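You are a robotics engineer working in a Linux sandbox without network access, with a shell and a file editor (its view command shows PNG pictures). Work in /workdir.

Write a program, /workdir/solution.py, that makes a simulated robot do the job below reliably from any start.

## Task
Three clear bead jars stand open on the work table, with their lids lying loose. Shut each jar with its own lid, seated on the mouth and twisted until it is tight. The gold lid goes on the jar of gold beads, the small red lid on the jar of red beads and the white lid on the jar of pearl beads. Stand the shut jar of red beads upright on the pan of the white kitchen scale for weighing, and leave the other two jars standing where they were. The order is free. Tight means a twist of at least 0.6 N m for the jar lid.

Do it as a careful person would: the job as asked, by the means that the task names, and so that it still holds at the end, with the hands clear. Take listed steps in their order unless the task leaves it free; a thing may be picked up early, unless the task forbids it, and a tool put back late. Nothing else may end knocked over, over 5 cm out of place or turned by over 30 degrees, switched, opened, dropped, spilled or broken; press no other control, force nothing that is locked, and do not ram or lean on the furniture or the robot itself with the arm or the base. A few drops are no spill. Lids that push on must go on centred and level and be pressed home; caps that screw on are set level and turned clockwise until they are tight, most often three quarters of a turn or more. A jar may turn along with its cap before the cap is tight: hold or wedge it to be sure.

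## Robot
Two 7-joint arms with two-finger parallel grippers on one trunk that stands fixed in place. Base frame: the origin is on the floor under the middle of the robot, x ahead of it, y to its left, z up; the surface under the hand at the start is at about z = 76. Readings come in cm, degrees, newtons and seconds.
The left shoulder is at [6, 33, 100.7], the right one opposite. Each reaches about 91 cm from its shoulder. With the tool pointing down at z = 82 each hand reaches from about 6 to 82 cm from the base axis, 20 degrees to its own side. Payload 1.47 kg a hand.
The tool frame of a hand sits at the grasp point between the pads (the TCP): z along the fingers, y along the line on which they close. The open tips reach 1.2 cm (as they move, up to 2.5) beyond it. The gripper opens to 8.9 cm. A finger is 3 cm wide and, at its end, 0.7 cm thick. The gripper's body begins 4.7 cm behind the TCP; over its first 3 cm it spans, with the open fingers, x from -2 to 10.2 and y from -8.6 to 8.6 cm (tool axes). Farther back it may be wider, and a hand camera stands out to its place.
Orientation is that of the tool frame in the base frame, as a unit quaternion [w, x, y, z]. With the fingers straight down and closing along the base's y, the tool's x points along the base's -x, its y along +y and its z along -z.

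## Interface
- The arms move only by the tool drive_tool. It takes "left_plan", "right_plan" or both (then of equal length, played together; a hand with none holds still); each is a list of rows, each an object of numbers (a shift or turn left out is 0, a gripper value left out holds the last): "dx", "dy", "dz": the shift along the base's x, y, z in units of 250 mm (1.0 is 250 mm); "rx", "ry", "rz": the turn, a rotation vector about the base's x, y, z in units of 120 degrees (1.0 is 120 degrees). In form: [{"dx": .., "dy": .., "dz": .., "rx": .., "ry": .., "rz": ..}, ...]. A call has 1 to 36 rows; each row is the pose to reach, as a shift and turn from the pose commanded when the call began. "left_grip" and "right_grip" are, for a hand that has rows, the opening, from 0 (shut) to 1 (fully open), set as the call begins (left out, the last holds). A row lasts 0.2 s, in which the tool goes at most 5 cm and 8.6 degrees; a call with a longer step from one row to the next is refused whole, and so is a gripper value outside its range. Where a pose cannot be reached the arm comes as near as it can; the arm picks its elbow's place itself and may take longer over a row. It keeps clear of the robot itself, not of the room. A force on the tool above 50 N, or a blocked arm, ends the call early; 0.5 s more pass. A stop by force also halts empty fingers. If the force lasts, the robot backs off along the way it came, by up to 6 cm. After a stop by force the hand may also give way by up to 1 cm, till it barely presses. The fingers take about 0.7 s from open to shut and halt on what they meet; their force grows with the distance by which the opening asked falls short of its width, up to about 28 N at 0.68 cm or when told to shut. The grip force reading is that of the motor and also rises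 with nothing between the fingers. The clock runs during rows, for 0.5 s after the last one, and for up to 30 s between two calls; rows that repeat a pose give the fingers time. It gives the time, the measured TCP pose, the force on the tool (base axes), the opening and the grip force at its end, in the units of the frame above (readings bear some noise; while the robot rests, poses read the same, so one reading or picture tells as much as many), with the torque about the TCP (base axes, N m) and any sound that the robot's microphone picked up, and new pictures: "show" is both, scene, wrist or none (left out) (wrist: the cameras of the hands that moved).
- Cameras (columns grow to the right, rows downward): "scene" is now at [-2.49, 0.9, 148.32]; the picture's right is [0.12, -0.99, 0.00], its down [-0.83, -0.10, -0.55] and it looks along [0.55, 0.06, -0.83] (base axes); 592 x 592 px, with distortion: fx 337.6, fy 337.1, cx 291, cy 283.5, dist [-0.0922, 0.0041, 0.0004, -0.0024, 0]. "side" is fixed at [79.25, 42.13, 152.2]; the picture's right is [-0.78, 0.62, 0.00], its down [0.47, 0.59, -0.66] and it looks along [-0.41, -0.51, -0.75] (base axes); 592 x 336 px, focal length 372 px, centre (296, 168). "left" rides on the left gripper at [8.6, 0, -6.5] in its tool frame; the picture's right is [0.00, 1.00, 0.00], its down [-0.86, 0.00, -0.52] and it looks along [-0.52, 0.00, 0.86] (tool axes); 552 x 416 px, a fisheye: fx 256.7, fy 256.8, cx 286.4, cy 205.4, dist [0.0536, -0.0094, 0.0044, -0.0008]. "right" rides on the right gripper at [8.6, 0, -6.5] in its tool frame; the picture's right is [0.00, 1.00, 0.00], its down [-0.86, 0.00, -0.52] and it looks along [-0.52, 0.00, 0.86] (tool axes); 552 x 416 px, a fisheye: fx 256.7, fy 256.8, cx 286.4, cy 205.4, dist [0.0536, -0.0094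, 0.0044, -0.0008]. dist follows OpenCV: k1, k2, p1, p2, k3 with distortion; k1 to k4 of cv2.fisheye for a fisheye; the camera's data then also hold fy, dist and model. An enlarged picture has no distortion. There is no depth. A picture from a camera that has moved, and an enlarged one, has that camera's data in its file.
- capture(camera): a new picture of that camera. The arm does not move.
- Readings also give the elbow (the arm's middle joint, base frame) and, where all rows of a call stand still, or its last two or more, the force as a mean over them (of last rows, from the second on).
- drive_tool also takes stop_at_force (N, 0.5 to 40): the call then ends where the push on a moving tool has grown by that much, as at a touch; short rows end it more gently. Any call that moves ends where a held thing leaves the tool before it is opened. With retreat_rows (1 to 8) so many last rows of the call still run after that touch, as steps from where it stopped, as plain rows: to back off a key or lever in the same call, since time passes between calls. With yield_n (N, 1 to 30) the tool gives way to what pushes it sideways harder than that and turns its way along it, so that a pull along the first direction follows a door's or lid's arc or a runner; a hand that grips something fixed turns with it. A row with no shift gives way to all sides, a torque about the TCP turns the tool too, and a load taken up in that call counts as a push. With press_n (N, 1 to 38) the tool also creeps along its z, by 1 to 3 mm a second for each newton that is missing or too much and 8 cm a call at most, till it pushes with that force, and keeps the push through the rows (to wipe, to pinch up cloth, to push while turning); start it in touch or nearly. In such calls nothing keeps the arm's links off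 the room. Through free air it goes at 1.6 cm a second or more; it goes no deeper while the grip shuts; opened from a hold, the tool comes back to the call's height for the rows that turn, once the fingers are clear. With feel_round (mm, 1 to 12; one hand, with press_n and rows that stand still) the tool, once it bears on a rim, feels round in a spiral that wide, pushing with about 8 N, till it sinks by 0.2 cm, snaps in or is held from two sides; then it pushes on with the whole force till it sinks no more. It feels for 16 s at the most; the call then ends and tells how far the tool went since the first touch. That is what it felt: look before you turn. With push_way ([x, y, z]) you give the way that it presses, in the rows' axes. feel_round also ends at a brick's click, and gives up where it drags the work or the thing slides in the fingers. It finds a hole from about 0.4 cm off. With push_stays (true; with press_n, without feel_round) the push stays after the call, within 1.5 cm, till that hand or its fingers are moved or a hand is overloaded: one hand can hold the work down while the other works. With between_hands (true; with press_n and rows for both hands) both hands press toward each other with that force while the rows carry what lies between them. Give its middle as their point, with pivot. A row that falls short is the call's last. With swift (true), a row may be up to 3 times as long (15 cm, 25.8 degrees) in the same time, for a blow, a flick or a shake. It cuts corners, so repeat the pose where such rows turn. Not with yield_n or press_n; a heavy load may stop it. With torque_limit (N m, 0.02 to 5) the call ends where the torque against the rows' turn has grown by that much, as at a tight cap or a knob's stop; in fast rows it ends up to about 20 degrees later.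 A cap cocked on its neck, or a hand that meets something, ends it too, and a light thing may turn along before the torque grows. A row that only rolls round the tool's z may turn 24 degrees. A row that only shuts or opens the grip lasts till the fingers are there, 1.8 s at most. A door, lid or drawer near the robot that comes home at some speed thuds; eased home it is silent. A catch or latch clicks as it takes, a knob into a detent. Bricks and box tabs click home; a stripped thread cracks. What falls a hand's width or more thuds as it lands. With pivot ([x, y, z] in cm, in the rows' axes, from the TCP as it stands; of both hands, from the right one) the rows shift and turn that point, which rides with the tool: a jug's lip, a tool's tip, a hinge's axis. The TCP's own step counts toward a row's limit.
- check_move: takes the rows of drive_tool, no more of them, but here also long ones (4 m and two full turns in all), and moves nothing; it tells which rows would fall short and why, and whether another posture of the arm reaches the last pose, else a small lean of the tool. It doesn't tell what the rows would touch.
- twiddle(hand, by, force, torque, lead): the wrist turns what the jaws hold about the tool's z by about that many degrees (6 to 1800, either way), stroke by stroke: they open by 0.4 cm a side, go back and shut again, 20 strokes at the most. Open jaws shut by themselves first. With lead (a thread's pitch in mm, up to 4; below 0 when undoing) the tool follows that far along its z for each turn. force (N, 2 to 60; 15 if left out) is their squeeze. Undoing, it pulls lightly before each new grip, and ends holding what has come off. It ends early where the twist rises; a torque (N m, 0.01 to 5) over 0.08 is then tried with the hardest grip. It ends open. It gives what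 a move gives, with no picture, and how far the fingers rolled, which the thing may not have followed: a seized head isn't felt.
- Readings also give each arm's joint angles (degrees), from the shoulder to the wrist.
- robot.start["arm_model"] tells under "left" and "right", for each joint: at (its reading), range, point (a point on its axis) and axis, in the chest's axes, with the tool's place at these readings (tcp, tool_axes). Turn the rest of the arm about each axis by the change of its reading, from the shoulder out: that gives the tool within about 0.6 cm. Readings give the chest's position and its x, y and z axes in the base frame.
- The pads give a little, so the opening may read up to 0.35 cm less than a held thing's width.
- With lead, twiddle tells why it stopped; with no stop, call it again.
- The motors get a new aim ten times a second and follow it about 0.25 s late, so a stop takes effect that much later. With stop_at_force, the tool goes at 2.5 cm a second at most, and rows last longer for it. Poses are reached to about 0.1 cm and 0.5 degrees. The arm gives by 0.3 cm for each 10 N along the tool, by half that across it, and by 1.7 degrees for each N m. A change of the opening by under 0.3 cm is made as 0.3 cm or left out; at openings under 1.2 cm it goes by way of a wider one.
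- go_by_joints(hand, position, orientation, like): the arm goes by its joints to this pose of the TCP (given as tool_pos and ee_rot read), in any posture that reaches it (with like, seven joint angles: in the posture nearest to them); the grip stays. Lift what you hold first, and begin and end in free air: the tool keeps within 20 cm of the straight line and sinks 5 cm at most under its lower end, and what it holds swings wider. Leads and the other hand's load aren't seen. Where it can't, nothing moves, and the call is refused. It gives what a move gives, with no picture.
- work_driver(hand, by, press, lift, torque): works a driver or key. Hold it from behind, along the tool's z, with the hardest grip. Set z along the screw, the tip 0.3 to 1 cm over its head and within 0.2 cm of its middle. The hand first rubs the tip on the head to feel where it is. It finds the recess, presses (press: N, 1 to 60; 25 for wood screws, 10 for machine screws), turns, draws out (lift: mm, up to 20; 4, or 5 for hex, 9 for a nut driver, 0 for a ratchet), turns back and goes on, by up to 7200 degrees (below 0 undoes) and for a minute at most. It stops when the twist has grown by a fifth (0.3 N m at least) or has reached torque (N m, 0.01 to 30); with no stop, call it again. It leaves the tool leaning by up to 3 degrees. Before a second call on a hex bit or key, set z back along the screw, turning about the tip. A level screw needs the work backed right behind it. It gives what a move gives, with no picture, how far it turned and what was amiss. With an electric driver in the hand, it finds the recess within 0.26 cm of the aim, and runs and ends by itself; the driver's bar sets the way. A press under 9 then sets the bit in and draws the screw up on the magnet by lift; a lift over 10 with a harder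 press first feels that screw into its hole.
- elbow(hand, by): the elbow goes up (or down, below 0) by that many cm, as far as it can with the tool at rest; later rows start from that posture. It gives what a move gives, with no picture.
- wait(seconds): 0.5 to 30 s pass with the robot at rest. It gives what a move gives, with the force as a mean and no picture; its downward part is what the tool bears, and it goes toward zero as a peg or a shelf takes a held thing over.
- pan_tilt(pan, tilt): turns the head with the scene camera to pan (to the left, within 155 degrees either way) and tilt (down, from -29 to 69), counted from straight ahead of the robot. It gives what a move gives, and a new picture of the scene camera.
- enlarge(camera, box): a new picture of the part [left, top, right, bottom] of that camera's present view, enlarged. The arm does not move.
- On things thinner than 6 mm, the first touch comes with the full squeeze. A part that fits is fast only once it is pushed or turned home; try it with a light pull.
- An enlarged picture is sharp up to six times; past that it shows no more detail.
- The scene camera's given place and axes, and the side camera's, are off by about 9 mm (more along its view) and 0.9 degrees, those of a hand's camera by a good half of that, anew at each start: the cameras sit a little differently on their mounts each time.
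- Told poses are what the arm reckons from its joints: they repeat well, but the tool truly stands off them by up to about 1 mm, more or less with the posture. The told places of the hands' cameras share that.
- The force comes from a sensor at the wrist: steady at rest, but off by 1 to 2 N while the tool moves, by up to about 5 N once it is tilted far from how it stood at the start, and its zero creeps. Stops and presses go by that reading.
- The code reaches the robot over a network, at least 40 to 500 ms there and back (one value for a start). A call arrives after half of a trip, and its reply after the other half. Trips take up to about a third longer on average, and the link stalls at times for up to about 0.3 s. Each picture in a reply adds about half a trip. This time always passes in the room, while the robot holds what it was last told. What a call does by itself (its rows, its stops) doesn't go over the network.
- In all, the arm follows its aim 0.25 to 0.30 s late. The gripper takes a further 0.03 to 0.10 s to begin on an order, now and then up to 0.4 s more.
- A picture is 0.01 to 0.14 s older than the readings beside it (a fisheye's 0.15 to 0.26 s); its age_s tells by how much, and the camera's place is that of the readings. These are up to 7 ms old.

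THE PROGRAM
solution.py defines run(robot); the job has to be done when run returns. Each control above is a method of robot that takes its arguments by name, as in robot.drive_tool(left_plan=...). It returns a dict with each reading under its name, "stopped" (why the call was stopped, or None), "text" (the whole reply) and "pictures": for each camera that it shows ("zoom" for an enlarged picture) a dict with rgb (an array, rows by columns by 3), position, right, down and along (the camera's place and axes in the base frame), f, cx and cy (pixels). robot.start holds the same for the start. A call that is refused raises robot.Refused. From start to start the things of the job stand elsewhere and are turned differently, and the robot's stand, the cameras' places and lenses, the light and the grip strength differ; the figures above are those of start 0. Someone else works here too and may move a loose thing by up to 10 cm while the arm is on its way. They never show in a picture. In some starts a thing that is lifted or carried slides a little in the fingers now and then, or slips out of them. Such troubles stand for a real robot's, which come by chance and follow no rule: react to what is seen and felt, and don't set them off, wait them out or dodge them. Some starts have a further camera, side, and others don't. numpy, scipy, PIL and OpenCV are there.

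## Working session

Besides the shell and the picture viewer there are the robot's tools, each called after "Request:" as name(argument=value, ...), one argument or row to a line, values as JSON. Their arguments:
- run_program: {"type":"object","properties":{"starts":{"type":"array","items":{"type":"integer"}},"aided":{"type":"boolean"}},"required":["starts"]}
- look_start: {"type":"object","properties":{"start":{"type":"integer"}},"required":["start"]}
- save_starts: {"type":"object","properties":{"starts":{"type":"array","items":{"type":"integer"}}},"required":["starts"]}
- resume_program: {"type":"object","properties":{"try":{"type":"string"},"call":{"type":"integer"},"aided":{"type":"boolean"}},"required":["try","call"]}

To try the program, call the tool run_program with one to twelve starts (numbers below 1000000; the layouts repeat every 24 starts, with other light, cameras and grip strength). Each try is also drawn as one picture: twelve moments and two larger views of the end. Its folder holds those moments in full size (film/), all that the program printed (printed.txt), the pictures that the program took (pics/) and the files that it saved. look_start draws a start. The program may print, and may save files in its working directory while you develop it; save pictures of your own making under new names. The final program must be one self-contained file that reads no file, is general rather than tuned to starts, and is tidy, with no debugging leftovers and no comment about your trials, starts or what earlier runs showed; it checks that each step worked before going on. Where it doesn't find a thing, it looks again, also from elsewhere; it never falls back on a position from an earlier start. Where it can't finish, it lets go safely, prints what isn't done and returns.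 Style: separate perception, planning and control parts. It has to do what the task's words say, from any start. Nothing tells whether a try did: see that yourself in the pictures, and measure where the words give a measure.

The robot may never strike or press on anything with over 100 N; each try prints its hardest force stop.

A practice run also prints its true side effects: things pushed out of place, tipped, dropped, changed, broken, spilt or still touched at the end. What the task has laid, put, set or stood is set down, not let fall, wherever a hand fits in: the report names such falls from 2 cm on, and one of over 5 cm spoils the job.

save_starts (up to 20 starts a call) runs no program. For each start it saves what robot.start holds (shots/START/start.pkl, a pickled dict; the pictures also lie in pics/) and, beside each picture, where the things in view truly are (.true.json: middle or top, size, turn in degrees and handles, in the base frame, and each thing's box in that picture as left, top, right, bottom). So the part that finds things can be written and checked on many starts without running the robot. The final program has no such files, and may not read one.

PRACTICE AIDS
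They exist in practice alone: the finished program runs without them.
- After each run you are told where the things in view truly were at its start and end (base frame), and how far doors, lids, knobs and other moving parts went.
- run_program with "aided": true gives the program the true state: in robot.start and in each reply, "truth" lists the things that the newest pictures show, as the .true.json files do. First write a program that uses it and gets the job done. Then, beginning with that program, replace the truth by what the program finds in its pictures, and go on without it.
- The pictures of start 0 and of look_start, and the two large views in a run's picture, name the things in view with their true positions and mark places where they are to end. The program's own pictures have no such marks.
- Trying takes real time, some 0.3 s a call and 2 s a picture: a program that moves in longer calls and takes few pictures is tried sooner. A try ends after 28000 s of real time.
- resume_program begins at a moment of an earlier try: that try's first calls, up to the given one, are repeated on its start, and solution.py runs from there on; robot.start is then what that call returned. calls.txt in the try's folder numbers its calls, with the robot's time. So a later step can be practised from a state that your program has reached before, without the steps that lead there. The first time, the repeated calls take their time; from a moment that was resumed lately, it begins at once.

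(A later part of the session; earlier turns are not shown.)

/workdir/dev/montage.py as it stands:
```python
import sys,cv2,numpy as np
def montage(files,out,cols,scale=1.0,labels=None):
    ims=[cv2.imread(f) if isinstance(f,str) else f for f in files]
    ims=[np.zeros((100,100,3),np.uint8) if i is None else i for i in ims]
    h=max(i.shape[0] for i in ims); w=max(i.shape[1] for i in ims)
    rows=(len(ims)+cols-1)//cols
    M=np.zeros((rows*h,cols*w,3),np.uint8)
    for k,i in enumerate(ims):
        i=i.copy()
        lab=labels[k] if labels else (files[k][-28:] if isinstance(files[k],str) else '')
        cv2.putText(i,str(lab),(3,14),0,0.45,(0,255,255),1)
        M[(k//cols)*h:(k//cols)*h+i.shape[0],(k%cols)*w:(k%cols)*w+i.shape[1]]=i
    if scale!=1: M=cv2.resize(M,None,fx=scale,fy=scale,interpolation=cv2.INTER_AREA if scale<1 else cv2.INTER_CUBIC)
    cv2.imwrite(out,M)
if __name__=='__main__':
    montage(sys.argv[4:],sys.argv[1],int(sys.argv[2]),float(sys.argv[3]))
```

View /tmp/m.png

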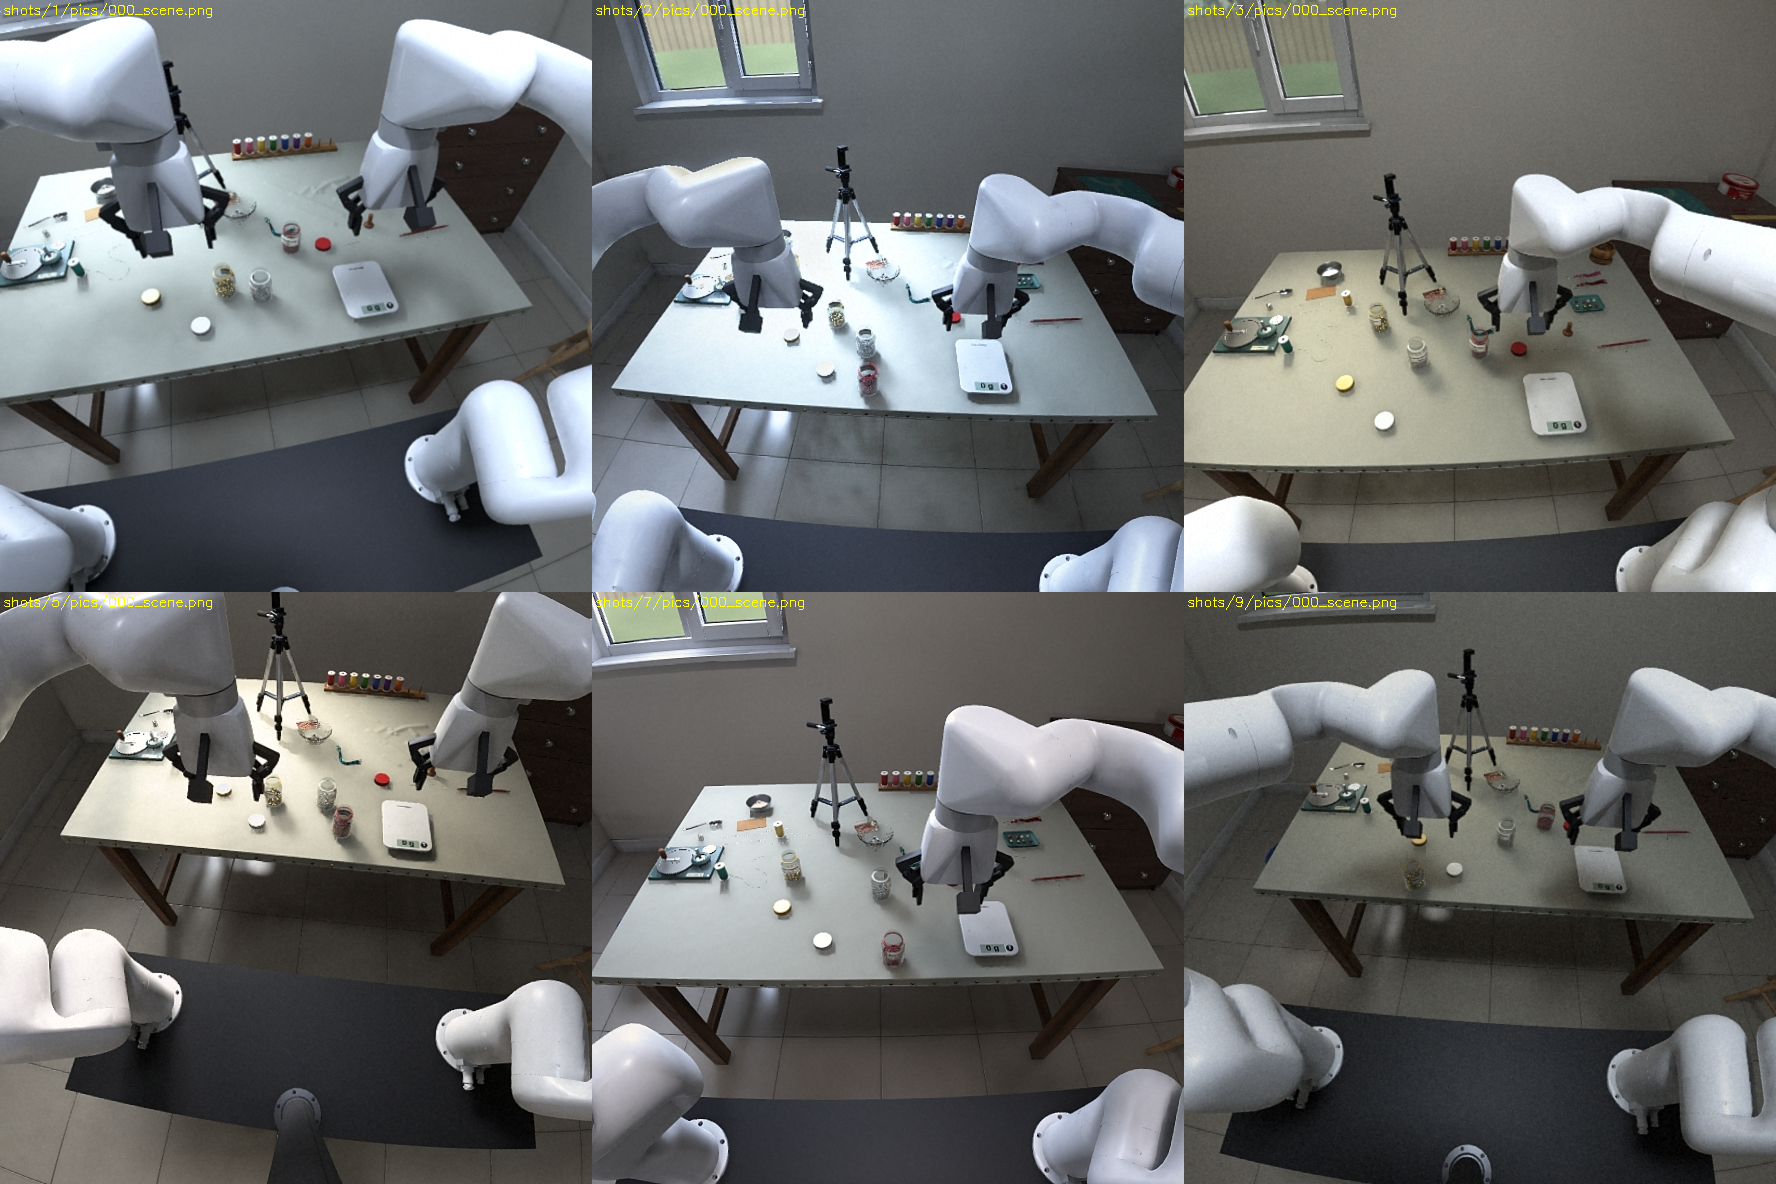

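```bash
cd /workdir; python3 dev/montage.py /tmp/m.png 3 1.0 shots/{2,5,9}/pics/000_left.png shots/{2,5,9}/pics/000_right.png shots/{16,21,22}/pics/000_right.png
cat > dev/kin.py <<'E'
import numpy as np
from scipy.spatial.transform import Rotation as Rot

def quat_to_mat(q): return Rot.from_quat([q[1],q[2],q[3],q[0]]).as_matrix()
def mat_to_quat(R):
    x,y,z,w=Rot.from_matrix(R).as_quat(); return [float(w),float(x),float(y),float(z)]
def rotvec(R): return Rot.from_matrix(R).as_rotvec()
def rot(axis,deg):
    a=np.asarray(axis,float); return Rot.from_rotvec(a/np.linalg.norm(a)*np.radians(deg)).as_matrix()
def tool_frame(heading,pitch):
    """fingers point along heading (deg), pitch deg below the horizontal; camera on top/ahead"""
    h,p=np.radians(heading),np.radians(pitch)
    z=np.array([np.cos(h)*np.cos(p),np.sin(h)*np.cos(p),-np.sin(p)])
    x=np.array([np.cos(h)*np.sin(p),np.sin(h)*np.sin(p),np.cos(p)])
    return np.column_stack([x,np.cross(z,x),z])
def down_frame(cam_az): return tool_frame(cam_az,90)

class Chain:
    def __init__(s,m,chest):
        s.q0=np.array(m['at'],float); s.lim=np.array(m['range'],float)
        s.pts=np.array(m['point'],float)+chest; s.ax=np.array(m['axis'],float)
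        s.ax/=np.linalg.norm(s.ax,axis=1)[:,None]
        s.tcp=np.array(m['tcp'],float)+chest
        u,_,v=np.linalg.svd(np.array(m['tool_axes'],float).T); s.R0=u@v
    def fk(s,q):
        R=np.eye(3); t=np.zeros(3); P=[];A=[];Rs=[]
        for i in range(7):
            p=R@s.pts[i]+t; a=R@s.ax[i]; P.append(p);A.append(a)
            Ri=Rot.from_rotvec(a*np.radians(q[i]-s.q0[i])).as_matrix()
            R=Ri@R; t=Ri@(t-p)+p
        return R@s.tcp+t,R@s.R0,np.array(P),np.array(A)
    def ik(s,p,R,q,iters=80):
        q=np.array(q,float)
        for _ in range(iters):
            pp,RR,P,A=s.fk(q)
            e=np.r_[p-pp,30*rotvec(R@RR.T)]
            if np.linalg.norm(e)<0.02: return q
            J=np.vstack([np.cross(A,pp-P).T,30*A.T])
            n=np.linalg.norm(e); e*=min(1,10/n)
            dq=J.T@np.linalg.solve(J@J.T+4*np.eye(6),e)
            q=np.clip(q+np.degrees(dq),s.lim[:,0]+3,s.lim[:,1]-3)
        return None
E
cat > /tmp/t.py <<'E'
import sys; sys.path.insert(0,'/workdir/dev')
from kin import *
import pickle
np.set_printoptions(precision=1,suppress=True,linewidth=150)
d=pickle.load(open('/workdir/shots/0/start.pkl','rb'))
ch={h:Chain(d['arm_model'][h],np.array(d['chest position'])) for h in('left','right')}
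for s in (1,3,11):
    e=pickle.load(open(f'/workdir/shots/{s}/start.pkl','rb'))
    for h in ch:
        p,R,P,A=ch[h].fk(e[h+'_joint angles']); print(s,h,p,e[h+'_tool_pos'],e[h+'_joint angles'],e[h+'_ee_rot'])
for h in ch:
    p,R,P,A=ch[h].fk(np.zeros(7)); print(h,p,R,P,A,sep='\n')
rng=np.random.default_rng(0)
for head in (20,45,70,90):
  for pitch in (10,):
    print('heading',head,pitch)
    for k in range(12):
        q=ch['right'].ik(np.array([49.1,-8.3,80.]),tool_frame(head,pitch),np.array([20,20,0,70,0,40,0])+rng.uniform(-1,1,7)*[40,30,40,30,170,40,170])
        if q is not None:
            p,R,P,A=ch['right'].fk(q); print(q,'elbow',P[3],'wrist',P[4])
E
python3 /tmp/t.py
```

```text
1 left [ 38.6   6.8 110.7] [38.56, 6.85, 110.73] [33.3, -11.3, 4.8, 105.9, 1.0, 85.4, -142.0] [0.0, 0.0, 1.0, 0.0]
1 right [ 38.5 -25.7 109.5] [38.43, -25.7, 109.43] [74.9, -42.5, -40.6, 120.7, -26.1, 93.6, -139.2] [0.0, 0.0, 1.0, 0.0]
3 left [ 32.   63.5 103.1] [32.04, 63.43, 103.11] [-29.7, -15.9, -17.5, 121.9, -4.9, 73.4, 134.9] [-0.001, 0.0, 1.0, -0.001]
3 right [ 44.8 -11.5 105.2] [44.8, -11.48, 105.23] [37.1, -7.0, -7.6, 110.5, -1.0, 76.5, -150.2] [0.0, 0.0, 1.0, 0.0]
11 left [ 45.   66.9 100.4] [45.0, 66.89, 100.42] [-24.6, 8.1, -17.6, 101.4, 2.7, 70.8, 137.3] [0.001, -0.002, 1.0, 0.0]
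11 right [ 35.3 -17.2 110.3] [35.23, -17.2, 110.28] [63.4, -31.7, -24.9, 120.5, -12.8, 88.6, -137.9] [0.001, 0.0, 1.0, 0.001]
left
[ -4.1  33.  188.9]
[[-1. -0.  0.]
 [ 0. -1. -0.]
 [ 0. -0.  1.]]
[[  6.   33.  100.7]
 [  6.   33.  100.7]
 [  6.   33.  130. ]
 [ 11.3  33.  130. ]
 [  3.5  33.  164.3]
 [  3.5  33.  164.3]
 [ -4.1  33.  174. ]]
[[ 0.  0. -1.]
 [ 0.  1.  0.]
 [-0.  0. -1.]
 [ 0.  1.  0.]
 [-0.  0. -1.]
 [ 0.  1.  0.]
 [-0.  0. -1.]]
right
[ -4.1 -33.  188.9]
[[-1.  0.  0.]
 [-0. -1. -0.]
 [ 0. -0.  1.]]
[[  6.  -33.  100.7]
 [  6.  -33.  100.7]
 [  6.  -33.  130. ]
 [ 11.3 -33.  130. ]
 [  3.5 -33.  164.2]
 [  3.5 -33.  164.2]
 [ -4.1 -33.  173.9]]
[[ 0.  0.  1.]
 [ 0.  1.  0.]
 [ 0.  0.  1.]
 [ 0.  1.  0.]
 [-0. -0.  1.]
 [-0.  1.  0.]
 [ 0. -0.  1.]]
heading 20 10
[ 90.5  78.1 -44.6 145.4  30.5 -76.6  56.7] elbow [  9.5  -3.5 103.1] wrist [ 27.8 -22.8  80.2]
[  15.4   25.6   19.2  151.8 -165.7   78.2  171. ] elbow [ 22.1 -26.8 125. ] wrist [ 27.9 -17.3  91.7]
[  18.4   25.2   16.7  151.7 -165.1   77.8  172. ] elbow [ 21.7 -26.2 125.1] wrist [ 27.8 -17.2  91.7]
[  74.3   29.3  -31.5  150.1 -156.4   69.8 -167.9] elbow [ 13.6 -16.2 124.1] wrist [ 26.9 -14.7  91.6]
[ 83.   72.  -39.  144.3  29.8 -80.9  47.6] elbow [ 12.9  -4.5 105.9] wrist [ 27.3 -22.2  79.3]
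[120.1 115.  -60.2 151.   19.5 -57.6 107.1] elbow [-2.8 -8.7 86. ] wrist [ 29.1 -23.3  86.5]
heading 45 10
[  35.2   25.5  -15.1  150.5  155.3   78.2 -172. ] elbow [ 20.8 -24.2 125. ] wrist [ 32.1 -23.8  91.7]
[ 159.7  -66.4 -147.8  143.   -36.7  -78.1  -38.8] elbow [ 33.8 -40.3 108.3] wrist [ 27.8 -22.8  78.5]
[  35.1   25.5  -15.   150.5  155.2   78.2 -172. ] elbow [ 20.8 -24.2 125. ] wrist [ 32.1 -23.8  91.7]
[ -9.2  61.7  23.  141.5 -34.9 -83.9 -28.9] elbow [ 34.1 -35.4 110.4] wrist [ 28.5 -23.7  77.7]
heading 70 10
[   0.3   30.2    5.6  137.6  112.4   72.4 -169.6] elbow [ 25.2 -32.4 123.4] wrist [ 39.9 -29.4  91.7]
[ 13.4  60.2 -11.4 122.5 -62.7 -89.7   2.7] elbow [ 33.5 -27.5 110.8] wrist [ 40.7 -32.5  76.8]
[ 116.3 -100.1 -114.9  114.4 -172.   -15.5   58.3] elbow [ 22.9 -56.4  93.4] wrist [ 46.6 -34.   80.4]
[ -8.2  59.3   8.6 124.5 -72.3 -73.9  -5.6] elbow [ 33.7 -36.2 111.2] wrist [ 39.6 -32.1  76.8]
[  91.7   97.8  -64.2  144.9 -172.   124.  -106.7] elbow [ 9.9 -4.1 94.5] wrist [ 34.1 -28.3  86.4]
[  14.6   30.2   -8.4  138.2  115.4   78.5 -167.2] elbow [ 24.8 -28.9 123.4] wrist [ 39.6 -29.4  91.6]
[ -14.8   32.1   20.7  137.1  109.3   65.4 -171.9] elbow [ 25.6 -36.3 122.9] wrist [ 40.2 -29.5  91.7]
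heading 90 10
[-77.2 115.   69.3 127.1 -49.   36.6 -76.3] elbow [ 16.5 -57.   86.6] wrist [ 41.7 -32.9  82.5]
[  25.6   40.   -24.9  123.8   97.5   93.4 -159.5] elbow [ 27.2 -25.3 120.1] wrist [ 46.4 -31.4  91.3]
[  -5.    37.1    7.8  123.7   86.2   75.8 -160. ] elbow [ 27.8 -34.2 120.9] wrist [ 46.5 -31.4  91.3]
[  79.   115.   -72.6  130.1 -161.9  143.7  -97.4] elbow [15.9 -8.5 86.9] wrist [ 41.6 -32.4  85.3]
[  38.6   45.5  -39.   124.1  103.8  102.8 -158. ] elbow [ 26.6 -20.7 118.3] wrist [ 46.3 -31.4  91.2]
[  15.    37.7  -13.6  123.7   93.3   87.  -160. ] elbow [ 27.5 -28.5 120.7] wrist [ 46.5 -31.4  91.3]
[ 156.6  -70.3 -154.3   98.2 -114.4  -61.5   21.5] elbow [ 33.7 -42.5 106.1] wrist [ 51.9 -33.8  77.3]
[ -46.1   94.1   64.3   91.6 -172.   -42.9   63.1] elbow [ 29.6 -50.6  96.3] wrist [ 55.9 -33.2  80.9]
```

View /tmp/m.png

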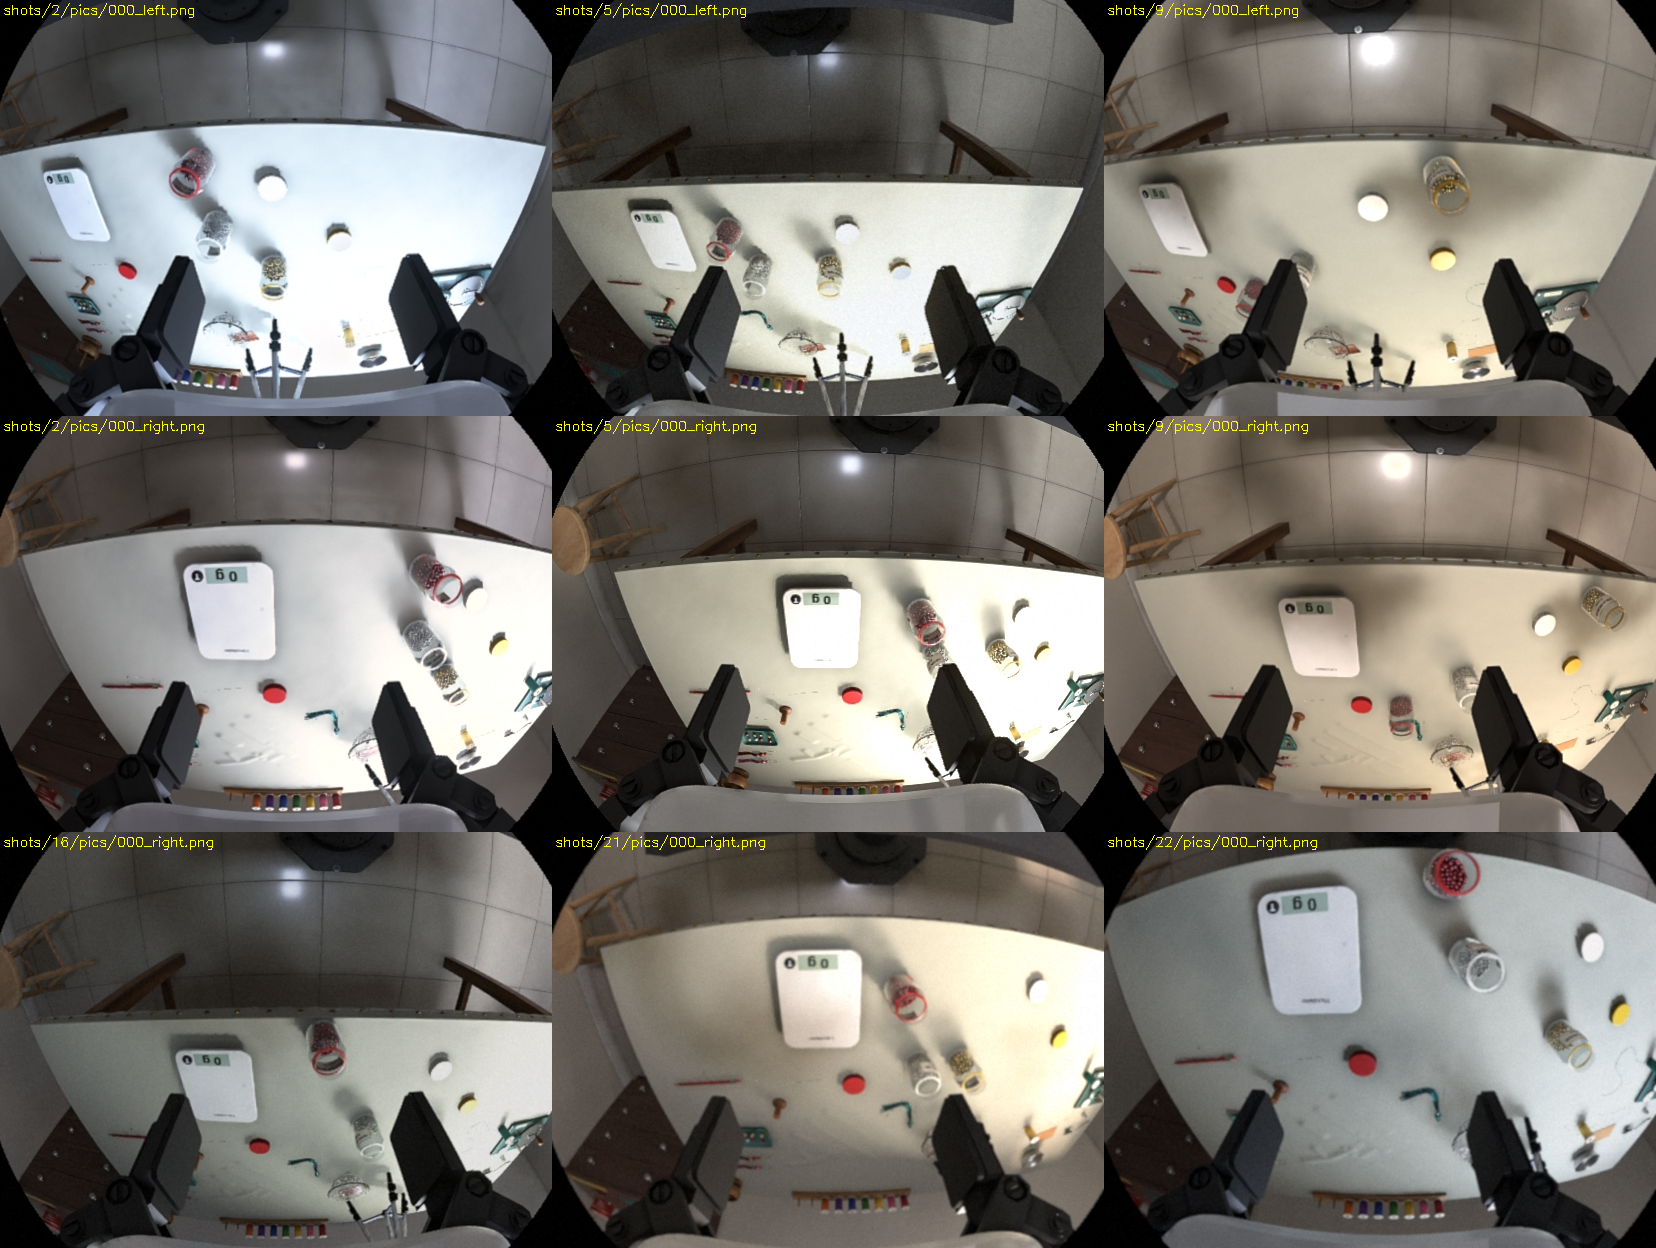

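```bash
cd /workdir; cat > dev/base.py <<'E'

class Bot:
    def __init__(s,robot):
        s.r=robot; s.last=robot.start
        s.truth={}
        s.note(robot.start)
    def note(s,rep):
        if 'left_tool_pos' in rep: s.last=rep
        return rep
    def pose(s,h): return np.array(s.last[h+'_tool_pos'],float),quat_to_mat(s.last[h+'_ee_rot'])
    def q(s,h): return np.array(s.last[h+'_joint angles'],float)
    def rows(s,h,p=None,R=None,step=4.0,turn=8.0,hold=0):
        p0,R0=s.pose(h)
        d=np.zeros(3) if p is None else np.asarray(p,float)-p0
        w=np.zeros(3) if R is None else np.degrees(rotvec(R@R0.T))
        n=max(1,int(np.ceil(max(np.linalg.norm(d)/step,np.linalg.norm(w)/turn))))
        return [row(d*k/n,w*k/n) for k in range(1,n+1)]+[row(d,w)]*hold
    def move(s,h,p=None,R=None,grip=None,step=4.0,turn=8.0,hold=0,**kw):
        rows=s.rows(h,p,R,step,turn,hold)
        if grip is not None: kw[h+'_grip']=grip
        kw[h+'_plan']=rows
        return s.note(s.r.drive_tool(**kw))
    def rel(s,h,d=(0,0,0),w=(0,0,0),n=1,hold=0,grip=None,**kw):
        d=np.array(d,float);w=np.array(w,float)
        kw[h+'_plan']=[row(d*k/n,w*k/n) for k in range(1,n+1)]+[row(d,w)]*hold
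        if grip is not None: kw[h+'_grip']=grip
        return s.note(s.r.drive_tool(**kw))
    def joints(s,h,p,R,like=None):
        kw={} if like is None else {'like':[float(x) for x in like]}
        return s.note(s.r.go_by_joints(hand=h,position=[float(x) for x in p],orientation=mat_to_quat(R),**kw))
def row(d,w):
    return dict(dx=float(d[0]/25),dy=float(d[1]/25),dz=float(d[2]/25),rx=float(w[0]/120),ry=float(w[1]/120),rz=float(w[2]/120))
def brief(tag,r,h):
    print(tag,'t',r['t'],'pos',r[h+'_tool_pos'],'rot',r[h+'_ee_rot'],'F',r[h+'_wrist_force'],'T',r[h+'_wrist_torque'],'w',r[h+'_grip_width'],'ff',r[h+'_finger_force'],'q',r[h+'_joint angles'],'stopped',r['stopped'])
E
cat > dev/e1.py <<'E'

def run(robot):
    b=Bot(robot)
    print(robot.start.get('truth'))
    r=b.move('left',[46,14,92],show='wrist'); print(r['text']); print([k for k in r])
    r=robot.enlarge(camera='left',box=[206,125,366,285]); print(r['text']); print({k:v for k,v in r['pictures']['zoom'].items() if k!='rgb'},r['pictures']['zoom']['rgb'].shape)
    r=b.move('left',[53.5,17.1,92],show='wrist')
    r=robot.enlarge(camera='left',box=[206,165,366,325])
    r=b.move('left',[45,20,108])
    r=b.move('right',[49.1,-8.3,92],show='wrist')
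    r=robot.enlarge(camera='right',box=[206,165,366,325])
    r=b.move('right',[45,-20,105])
    r=b.joints('right',[60,-15,100],tool_frame(80,10),like=[0,30,5,130,100,75,-160]); print(r['text'])
    r=robot.capture(camera='side'); print(r['text'])
    r=robot.capture(camera='right')
    r=robot.pan_tilt(pan=-15,tilt=40); print(r['text'])
    r=robot.enlarge(camera='scene',box=[200,200,450,450])
    r=robot.enlarge(camera='side',box=[100,0,330,200])
    print(robot.check_move(right_plan=[row([0,0,-20],[0,0,0])])['text'])
    print(robot.check_move(left_plan=[row([15,-35,-2],[0,0,0])])['text'])
    print(robot.check_move(left_plan=[row([40,-5,-22],[0,0,0])]))
E
cat dev/kin.py dev/base.py dev/e1.py > solution.py
```

```text
(no output)
```

Request:
run_program(
  starts=[0],
  aided=true,
)

```text
start 0: the program ran to its end; ended at 20 s after 17 calls; force stops 0; side effects: none; picture: runs/003_start0/film.png
truly, at the start (base frame, cm): gold bead jar middle [53.5, 17.1, 80.4], turned -15.0 degrees; red bead jar middle [52.7, 1.2, 80.4], turned -135.0 degrees; pearl bead jar middle [49.1, -8.3, 80.4], turned 147.0 degrees; kitchen scale pan top [50.8, -27.0, 77.8], turned -90.0 degrees; kitchen scale middle [49.0, -27.0, 76.9], turned -90.0 degrees; kitchen scale tare button middle [42.3, -31.2, 77.9], slid to -0.0 (shut 0.0, open 0.2); jar lid middle [46.0, 14.0, 76.6], turned -90.0 degrees; jar lid middle [67.0, -21.0, 76.6], turned -90.0 degrees; jar lid middle [57.0, 26.0, 76.6], turned -90.0 degrees
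truly, at the end (base frame, cm): gold bead jar middle [53.5, 17.1, 80.4], turned -15.0 degrees; red bead jar middle [52.7, 1.2, 80.4], turned -135.0 degrees; pearl bead jar middle [49.1, -8.3, 80.4], turned 147.0 degrees; kitchen scale pan top [50.8, -27.0, 77.8], turned -90.0 degrees; jar lid middle [67.0, -21.0, 76.6], turned -90.0 degrees; kitchen scale middle [49.0, -27.0, 76.9], turned -90.0 degrees; tassel floss middle [74.7, -9.7, 76.3]; tassel floss middle [74.7, -9.9, 76.2]; tassel floss middle [74.6, -9.9, 76.1]; tassel floss middle [74.9, -9.8, 76.3]; tassel floss middle [75.0, -10.0, 76.3]; tassel floss middle [75.2, -10.3, 76.3]; tassel floss middle [75.4, -9.8, 76.3]; jar lid middle [46.0, 14.0, 76.6], turned -90.0 degrees; teal tassel middle [80.1, -7.2, 76.6], turned 11.0 degrees; kitchen scale tare button middle [42.3, -31.2, 77.9], slid to -0.0 (shut 0.0, open 0.2)
truly, parts that move: kitchen scale tare button slides from 0 (shut) to 2 (open) mm: -0 at the start, -0 to -0 on the way, -0 at the end; lower front lock turns from 0 (shut) to 80 (open) degrees: -0 at the start, -0 to -0 on the way, -0 at the end; upper front lock turns from 0 (shut) to 80 (open) degrees: -0 at the start, -0 to -0 on the way, -0 at the end; front leg foot section slides from 0 (shut) to 150 (open) mm: -0 at the start, -0 to -0 on the way, -0 at the end; front leg section slides from 0 (shut) to 150 (open) mm: -0 at the start, -0 to -0 on the way, -0 at the end; front tripod leg turns from -1 (shut) to 16 (open) degrees: -0 at the start, -0 to -0 on the way, -0 at the end
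tched; short by 12.0 cm and 0.0 degrees; no clear posture reaches the last pose from here)', 'truth': [{'name': 'gold bead jar', 'centre': [53.5, 17.1, 80.4], 'size': [5.4, 5.4, 8.8], 'yaw': -15.0, 'tilt': 0, 'foot_top_z': [76.0, 84.8]}, {'name': 'red bead jar', 'centre': [52.7, 1.2, 80.4], 'size': [5.4, 5.4, 8.8], 'yaw': -135.0, 'tilt': 0, 'foot_top_z': [76.0, 84.8]}, {'name': 'pearl bead jar', 'centre': [49.1, -8.3, 80.4], 'size': [5.4, 5.4, 8.8], 'yaw': 147.0, 'tilt': 0, 'foot_top_z': [76.0, 84.8]}, {'name': 'kitchen scale pan', 'top': [50.8, -27.0, 77.8], 'size': [10.6, 9.0], 'yaw': -90.0}, {'name': 'jar lid', 'centre': [67.0, -21.0, 76.6], 'size': [4.6, 4.6, 1.3], 'yaw': -90.0, 'tilt': 0, 'foot_top_z': [76.0, 77.3]}, {'name': 'kitchen scale', 'centre': [49.0, -27.0, 76.9], 'size': [13.0, 17.0, 1.8], 'yaw': -90.0, 'tilt': 0, 'foot_top_z': [76.0, 77.8]}, {'name': 'tassel floss', 'centre': [74.7, -9.7, 76.3], 'corners': [[78.3, -7.3, 77.0], [75.5, -7.7, 76.2], [73.1, -10.8, 76.1], [74.1, -14.2, 76.2]], 'top_z': 77.0}, {'name': 'tassel floss', 'centre': [74.7, -9.9, 76.2], 'corners': [[78.4, -7.4, 76.8], [75.1, -7.9, 76.2], [74.2, -14.6, 76.1], [74.2, -14.6, 76.1]], 'top_z': 76.8}, {'name': 'tassel floss', 'centre': [74.6, -9.9, 76.1], 'corners': [[78.3, -7.3, 76.7], [75.0, -7.7, 76.1], [74.0, -14.6, 76.1], [74.0, -14.6, 76.1]], 'top_z': 76.7}, {'name': 'tassel floss', 'centre': [74.9, -9.8, 76.3], 'corners': [[78.4, -7.5, 76.9], [75.0, -8.0, 76.2], [73.4, -10.7, 76.2], [74.5, -14.1, 76.1]], 'top_z': 76.9}, {'name': 'tassel floss', 'centre': [75.0, -10.0, 76.3], 'corners': [[78.4, -7.4, 77.0], [75.1, -8.2, 76.2], [74.7, -14.5, 76.1], [74.7, -14.5, 76.1]], 'top_z': 77.1}, {'name': 'tassel floss', 'centre': [75.2, -10.3, 76.3], 'corners': [[78.4, -7.6, 77.0], [74.7, -8.4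, 76.2], [73.9, -11.3, 76.2], [75.3, -14.9, 76.1]], 'top_z': 77.0}, {'name': 'tassel floss', 'centre': [75.4, -9.8, 76.3], 'corners': [[78.4, -7.7, 77.1], [77.9, -7.8, 77.1], [74.0, -10.8, 76.2], [75.3, -13.5, 76.2]], 'top_z': 77.1}, {'name': 'jar lid', 'centre': [46.0, 14.0, 76.6], 'size': [4.6, 4.6, 1.3], 'yaw': -90.0, 'tilt': 0, 'foot_top_z': [76.0, 77.3]}, {'name': 'teal tassel', 'centre': [80.1, -7.2, 76.6], 'size': [3.4, 1.3, 1.3], 'yaw': 11.0, 'tilt': 17, 'foot_top_z': [75.6, 77.6]}, {'name': 'kitchen scale tare button', 'centre': [42.3, -31.2, 77.9], 'handles': [[42.3, -31.2, 78.1]], 'moves': 'slides', 'axis': [0.0, 0.0, -1.0], 'now': -0.0, 'shut_open': [0.0, 0.2]}], 'pictures': {}}
```

```bash
cd /workdir/runs/003_start0; ls . pics film; cat calls.txt | cut -c1-200; cut -c1-600 printed.txt | grep -v -e '^left_' -e '^chest' -e '^head' | head -70
```

```text
.:
calls.txt
film
film.png
pics
printed.txt
solution.py

film:
00_0s.png
01_0s.png
02_7s.png
03_7s.png
04_7s.png
05_15s.png
06_15s.png
07_17s.png
08_17s.png
09_17s.png
10_20s.png
11_20s.png

pics:
000_left.json
000_left.png
000_right.json
000_right.png
000_scene.json
000_scene.png
000_side.json
000_side.png
001_left.json
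001_left.png
002_zoom.json
002_zoom.png
003_left.json
003_left.png
004_zoom.json
004_zoom.png
007_right.json
007_right.png
008_zoom.json
008_zoom.png
012_side.json
012_side.png
013_right.json
013_right.png
014_scene.json
014_scene.png
015_zoom.json
015_zoom.png
016_zoom.json
016_zoom.png
1 2.0 s drive_tool
2 2.5 s enlarge
3 4.2 s drive_tool
4 4.8 s enlarge
5 6.9 s drive_tool
6 8.9 s drive_tool
7 9.5 s enlarge
8 11.6 s drive_tool
9 14.7 s go_by_joints
10 15.1 s capture
11 15.7 s capture
12 17.5 s pan_tilt
13 18.1 s enlarge
14 18.6 s enlarge
15 19.1 s check_move
16 19.5 s check_move
17 20.0 s check_move
[{'name': 'gold bead jar', 'centre': [53.5, 17.1, 80.4], 'size': [5.4, 5.4, 8.8], 'yaw': -15.0, 'tilt': 0, 'foot_top_z': [76.0, 84.8]}, {'name': 'red bead jar', 'centre': [52.7, 1.2, 80.4], 'size': [5.4, 5.4, 8.8], 'yaw': -135.0, 'tilt': 0, 'foot_top_z': [76.0, 84.8]}, {'name': 'pearl bead jar', 'centre': [49.1, -8.3, 80.4], 'size': [5.4, 5.4, 8.8], 'yaw': 147.0, 'tilt': 0, 'foot_top_z': [76.0, 84.8]}, {'name': 'kitchen scale pan', 'top': [50.8, -27.0, 77.8], 'size': [10.6, 9.0], 'yaw': -90.0}, {'name': 'kitchen scale', 'centre': [49.0, -27.0, 76.9], 'size': [13.0, 17.0, 1.8], 'yaw': -90.0, 't
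t: 2.0
right_tool_pos: [42.8, -17.39, 106.16]
right_ee_rot: [0.0, -0.001, 1.0, 0.0]
right_wrist_force: [0.1, 0.3, -0.2]
right_wrist_torque: [-0.05, 0.01, 0.0]
right_grip_width: 8.88
right_finger_force: 0.2
right_joint angles: [65.8, -19.8, -36.1, 117.1, -11.7, 79.3, -146.5]
right_elbow: [6.4, -39.69, 129.7]
left joints allow a turn about the tool's z of: [20.0, -330.0]
['stopped', 'text', 't', 'left_tool_pos', 'left_ee_rot', 'left_wrist_force', 'left_wrist_torque', 'left_grip_width', 'left_finger_force', 'left_joint angles', 'left_elbow', 'right_tool_pos', 'right_ee_rot', 'right_wrist_force', 'right_wrist_torque', 'right_grip_width', 'right_finger_force', 'right_joint angles', 'right_elbow', "left joints allow a turn about the tool's z of", 'chest position', 'chest axes', 'head pan, tilt', 'truth', 'pictures']
3.26 times; it has an f, cx and cy of its own
{'position': array([37.36, 14.11, 98.39]), 'right': array([-7.0e-04,  1.0e+00,  1.2e-03]), 'down': array([0.8554, 0.    , 0.518 ]), 'along': array([ 0.518 ,  0.0015, -0.8554]), 'f': 837.3, 'cx': 277.2, 'cy': 277.2, 'age_s': 0.22} (552, 552, 3)
t: 14.7
right_tool_pos: [60.01, -14.99, 100.0]
right_ee_rot: [-0.413, 0.587, 0.492, 0.493]
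right_wrist_force: [1.0, -0.5, 0.3]
right_wrist_torque: [-0.04, 0.05, 0.16]
right_grip_width: 8.88
right_finger_force: 0.0
right_joint angles: [-2.1, 18.4, -3.5, 114.5, 86.6, 80.8, -132.1]
right_elbow: [20.2, -33.91, 126.9]
taken
t: 17.5
right_tool_pos: [59.97, -14.99, 100.02]
right_ee_rot: [-0.413, 0.586, 0.492, 0.493]
right_wrist_force: [1.0, -0.6, 0.1]
right_wrist_torque: [-0.01, 0.05, 0.16]
right_grip_width: 8.88
right_finger_force: 0.1
right_joint angles: [-2.1, 18.3, -3.6, 114.6, 86.6, 80.8, -132.2]
right_elbow: [20.12, -33.79, 126.9]
every row is in reach
left hand would fall short: row 1 (row 1: the arm is stretched; short by 8.2 cm and 0.0 degrees; no clear posture reaches the last pose from here; it does with the tool turned by [-21.0, -21.0, 0.0] degrees about the base axes)
{'stopped': None, 'text': 'left hand would fall short: row 1 (row 1: the arm is stretched; short by 12.0 cm and 0.0 degrees; no clear posture reaches the last pose from here)', 'left hand would fall short': 'row 1 (row 1: the arm is stretched; short by 12.0 cm and 0.0 degrees; no clear posture reaches the last pose from here)', 'truth': [{'name': 'gold bead jar', 'centre': [53.5, 17.1, 80.4], 'size': [5.4, 5.4, 8.8], 'yaw': -15.0, 'tilt': 0, 'foot_top_z': [76.0, 84.8]}, {'name': 'red bead jar', 'centre': [52.7, 1.2, 80.4], 'size': [5.4, 5.4, 8.8], 'yaw': -135.0, 'tilt': 0, 'foot_top_z': [76.0,
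```

View /workdir/runs/003_start0/film.png

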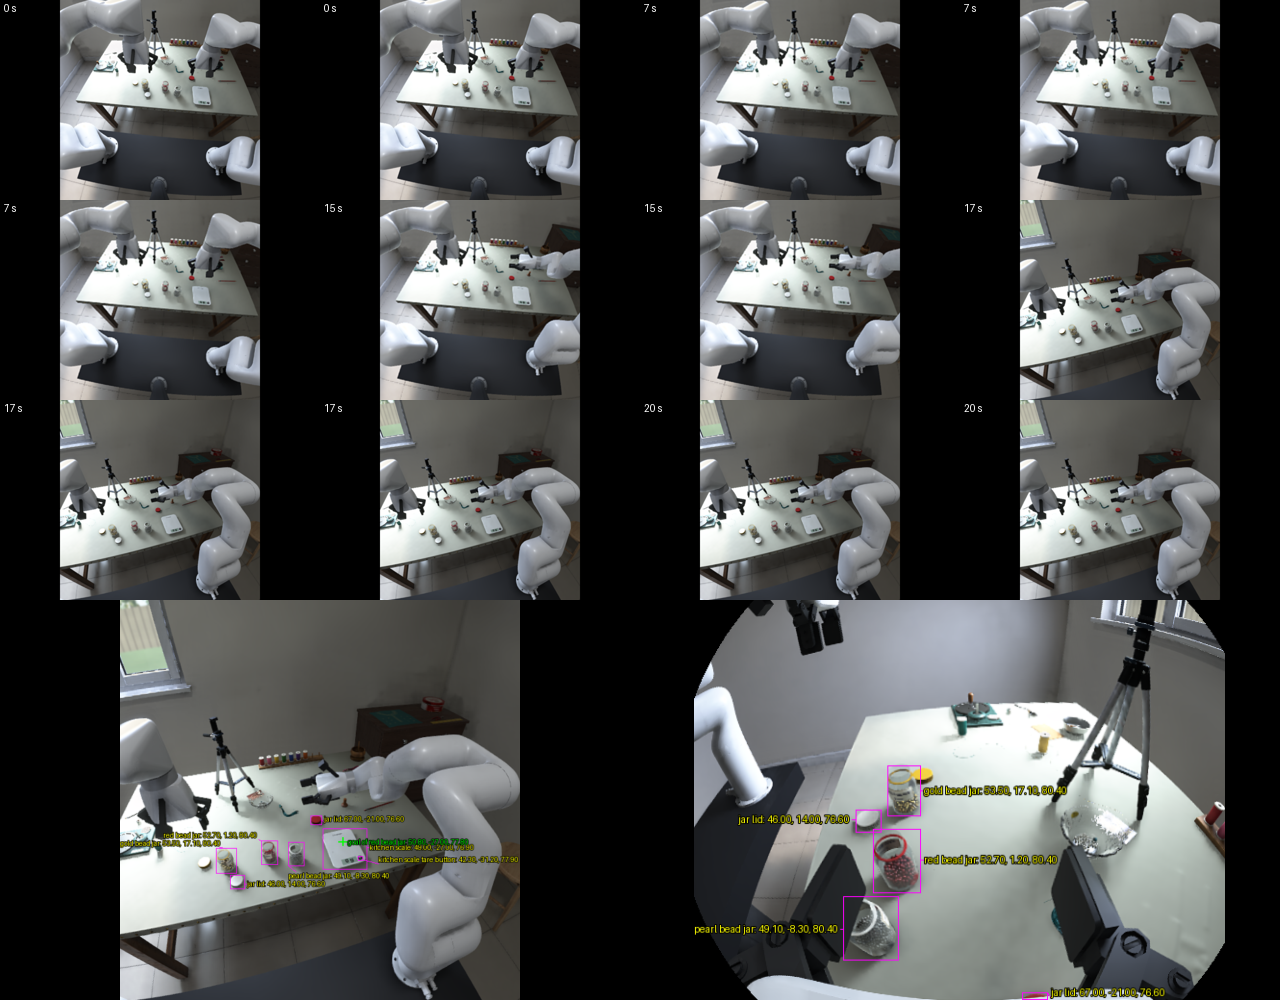

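```bash
cd /workdir/runs/003_start0/pics; python3 ../../../dev/montage.py /tmp/m.png 3 1.0 001_left.png 003_left.png 007_right.png 002_zoom.png 004_zoom.png 008_zoom.png 015_zoom.png 016_zoom.png 013_right.png
```

```text
(no output)
```

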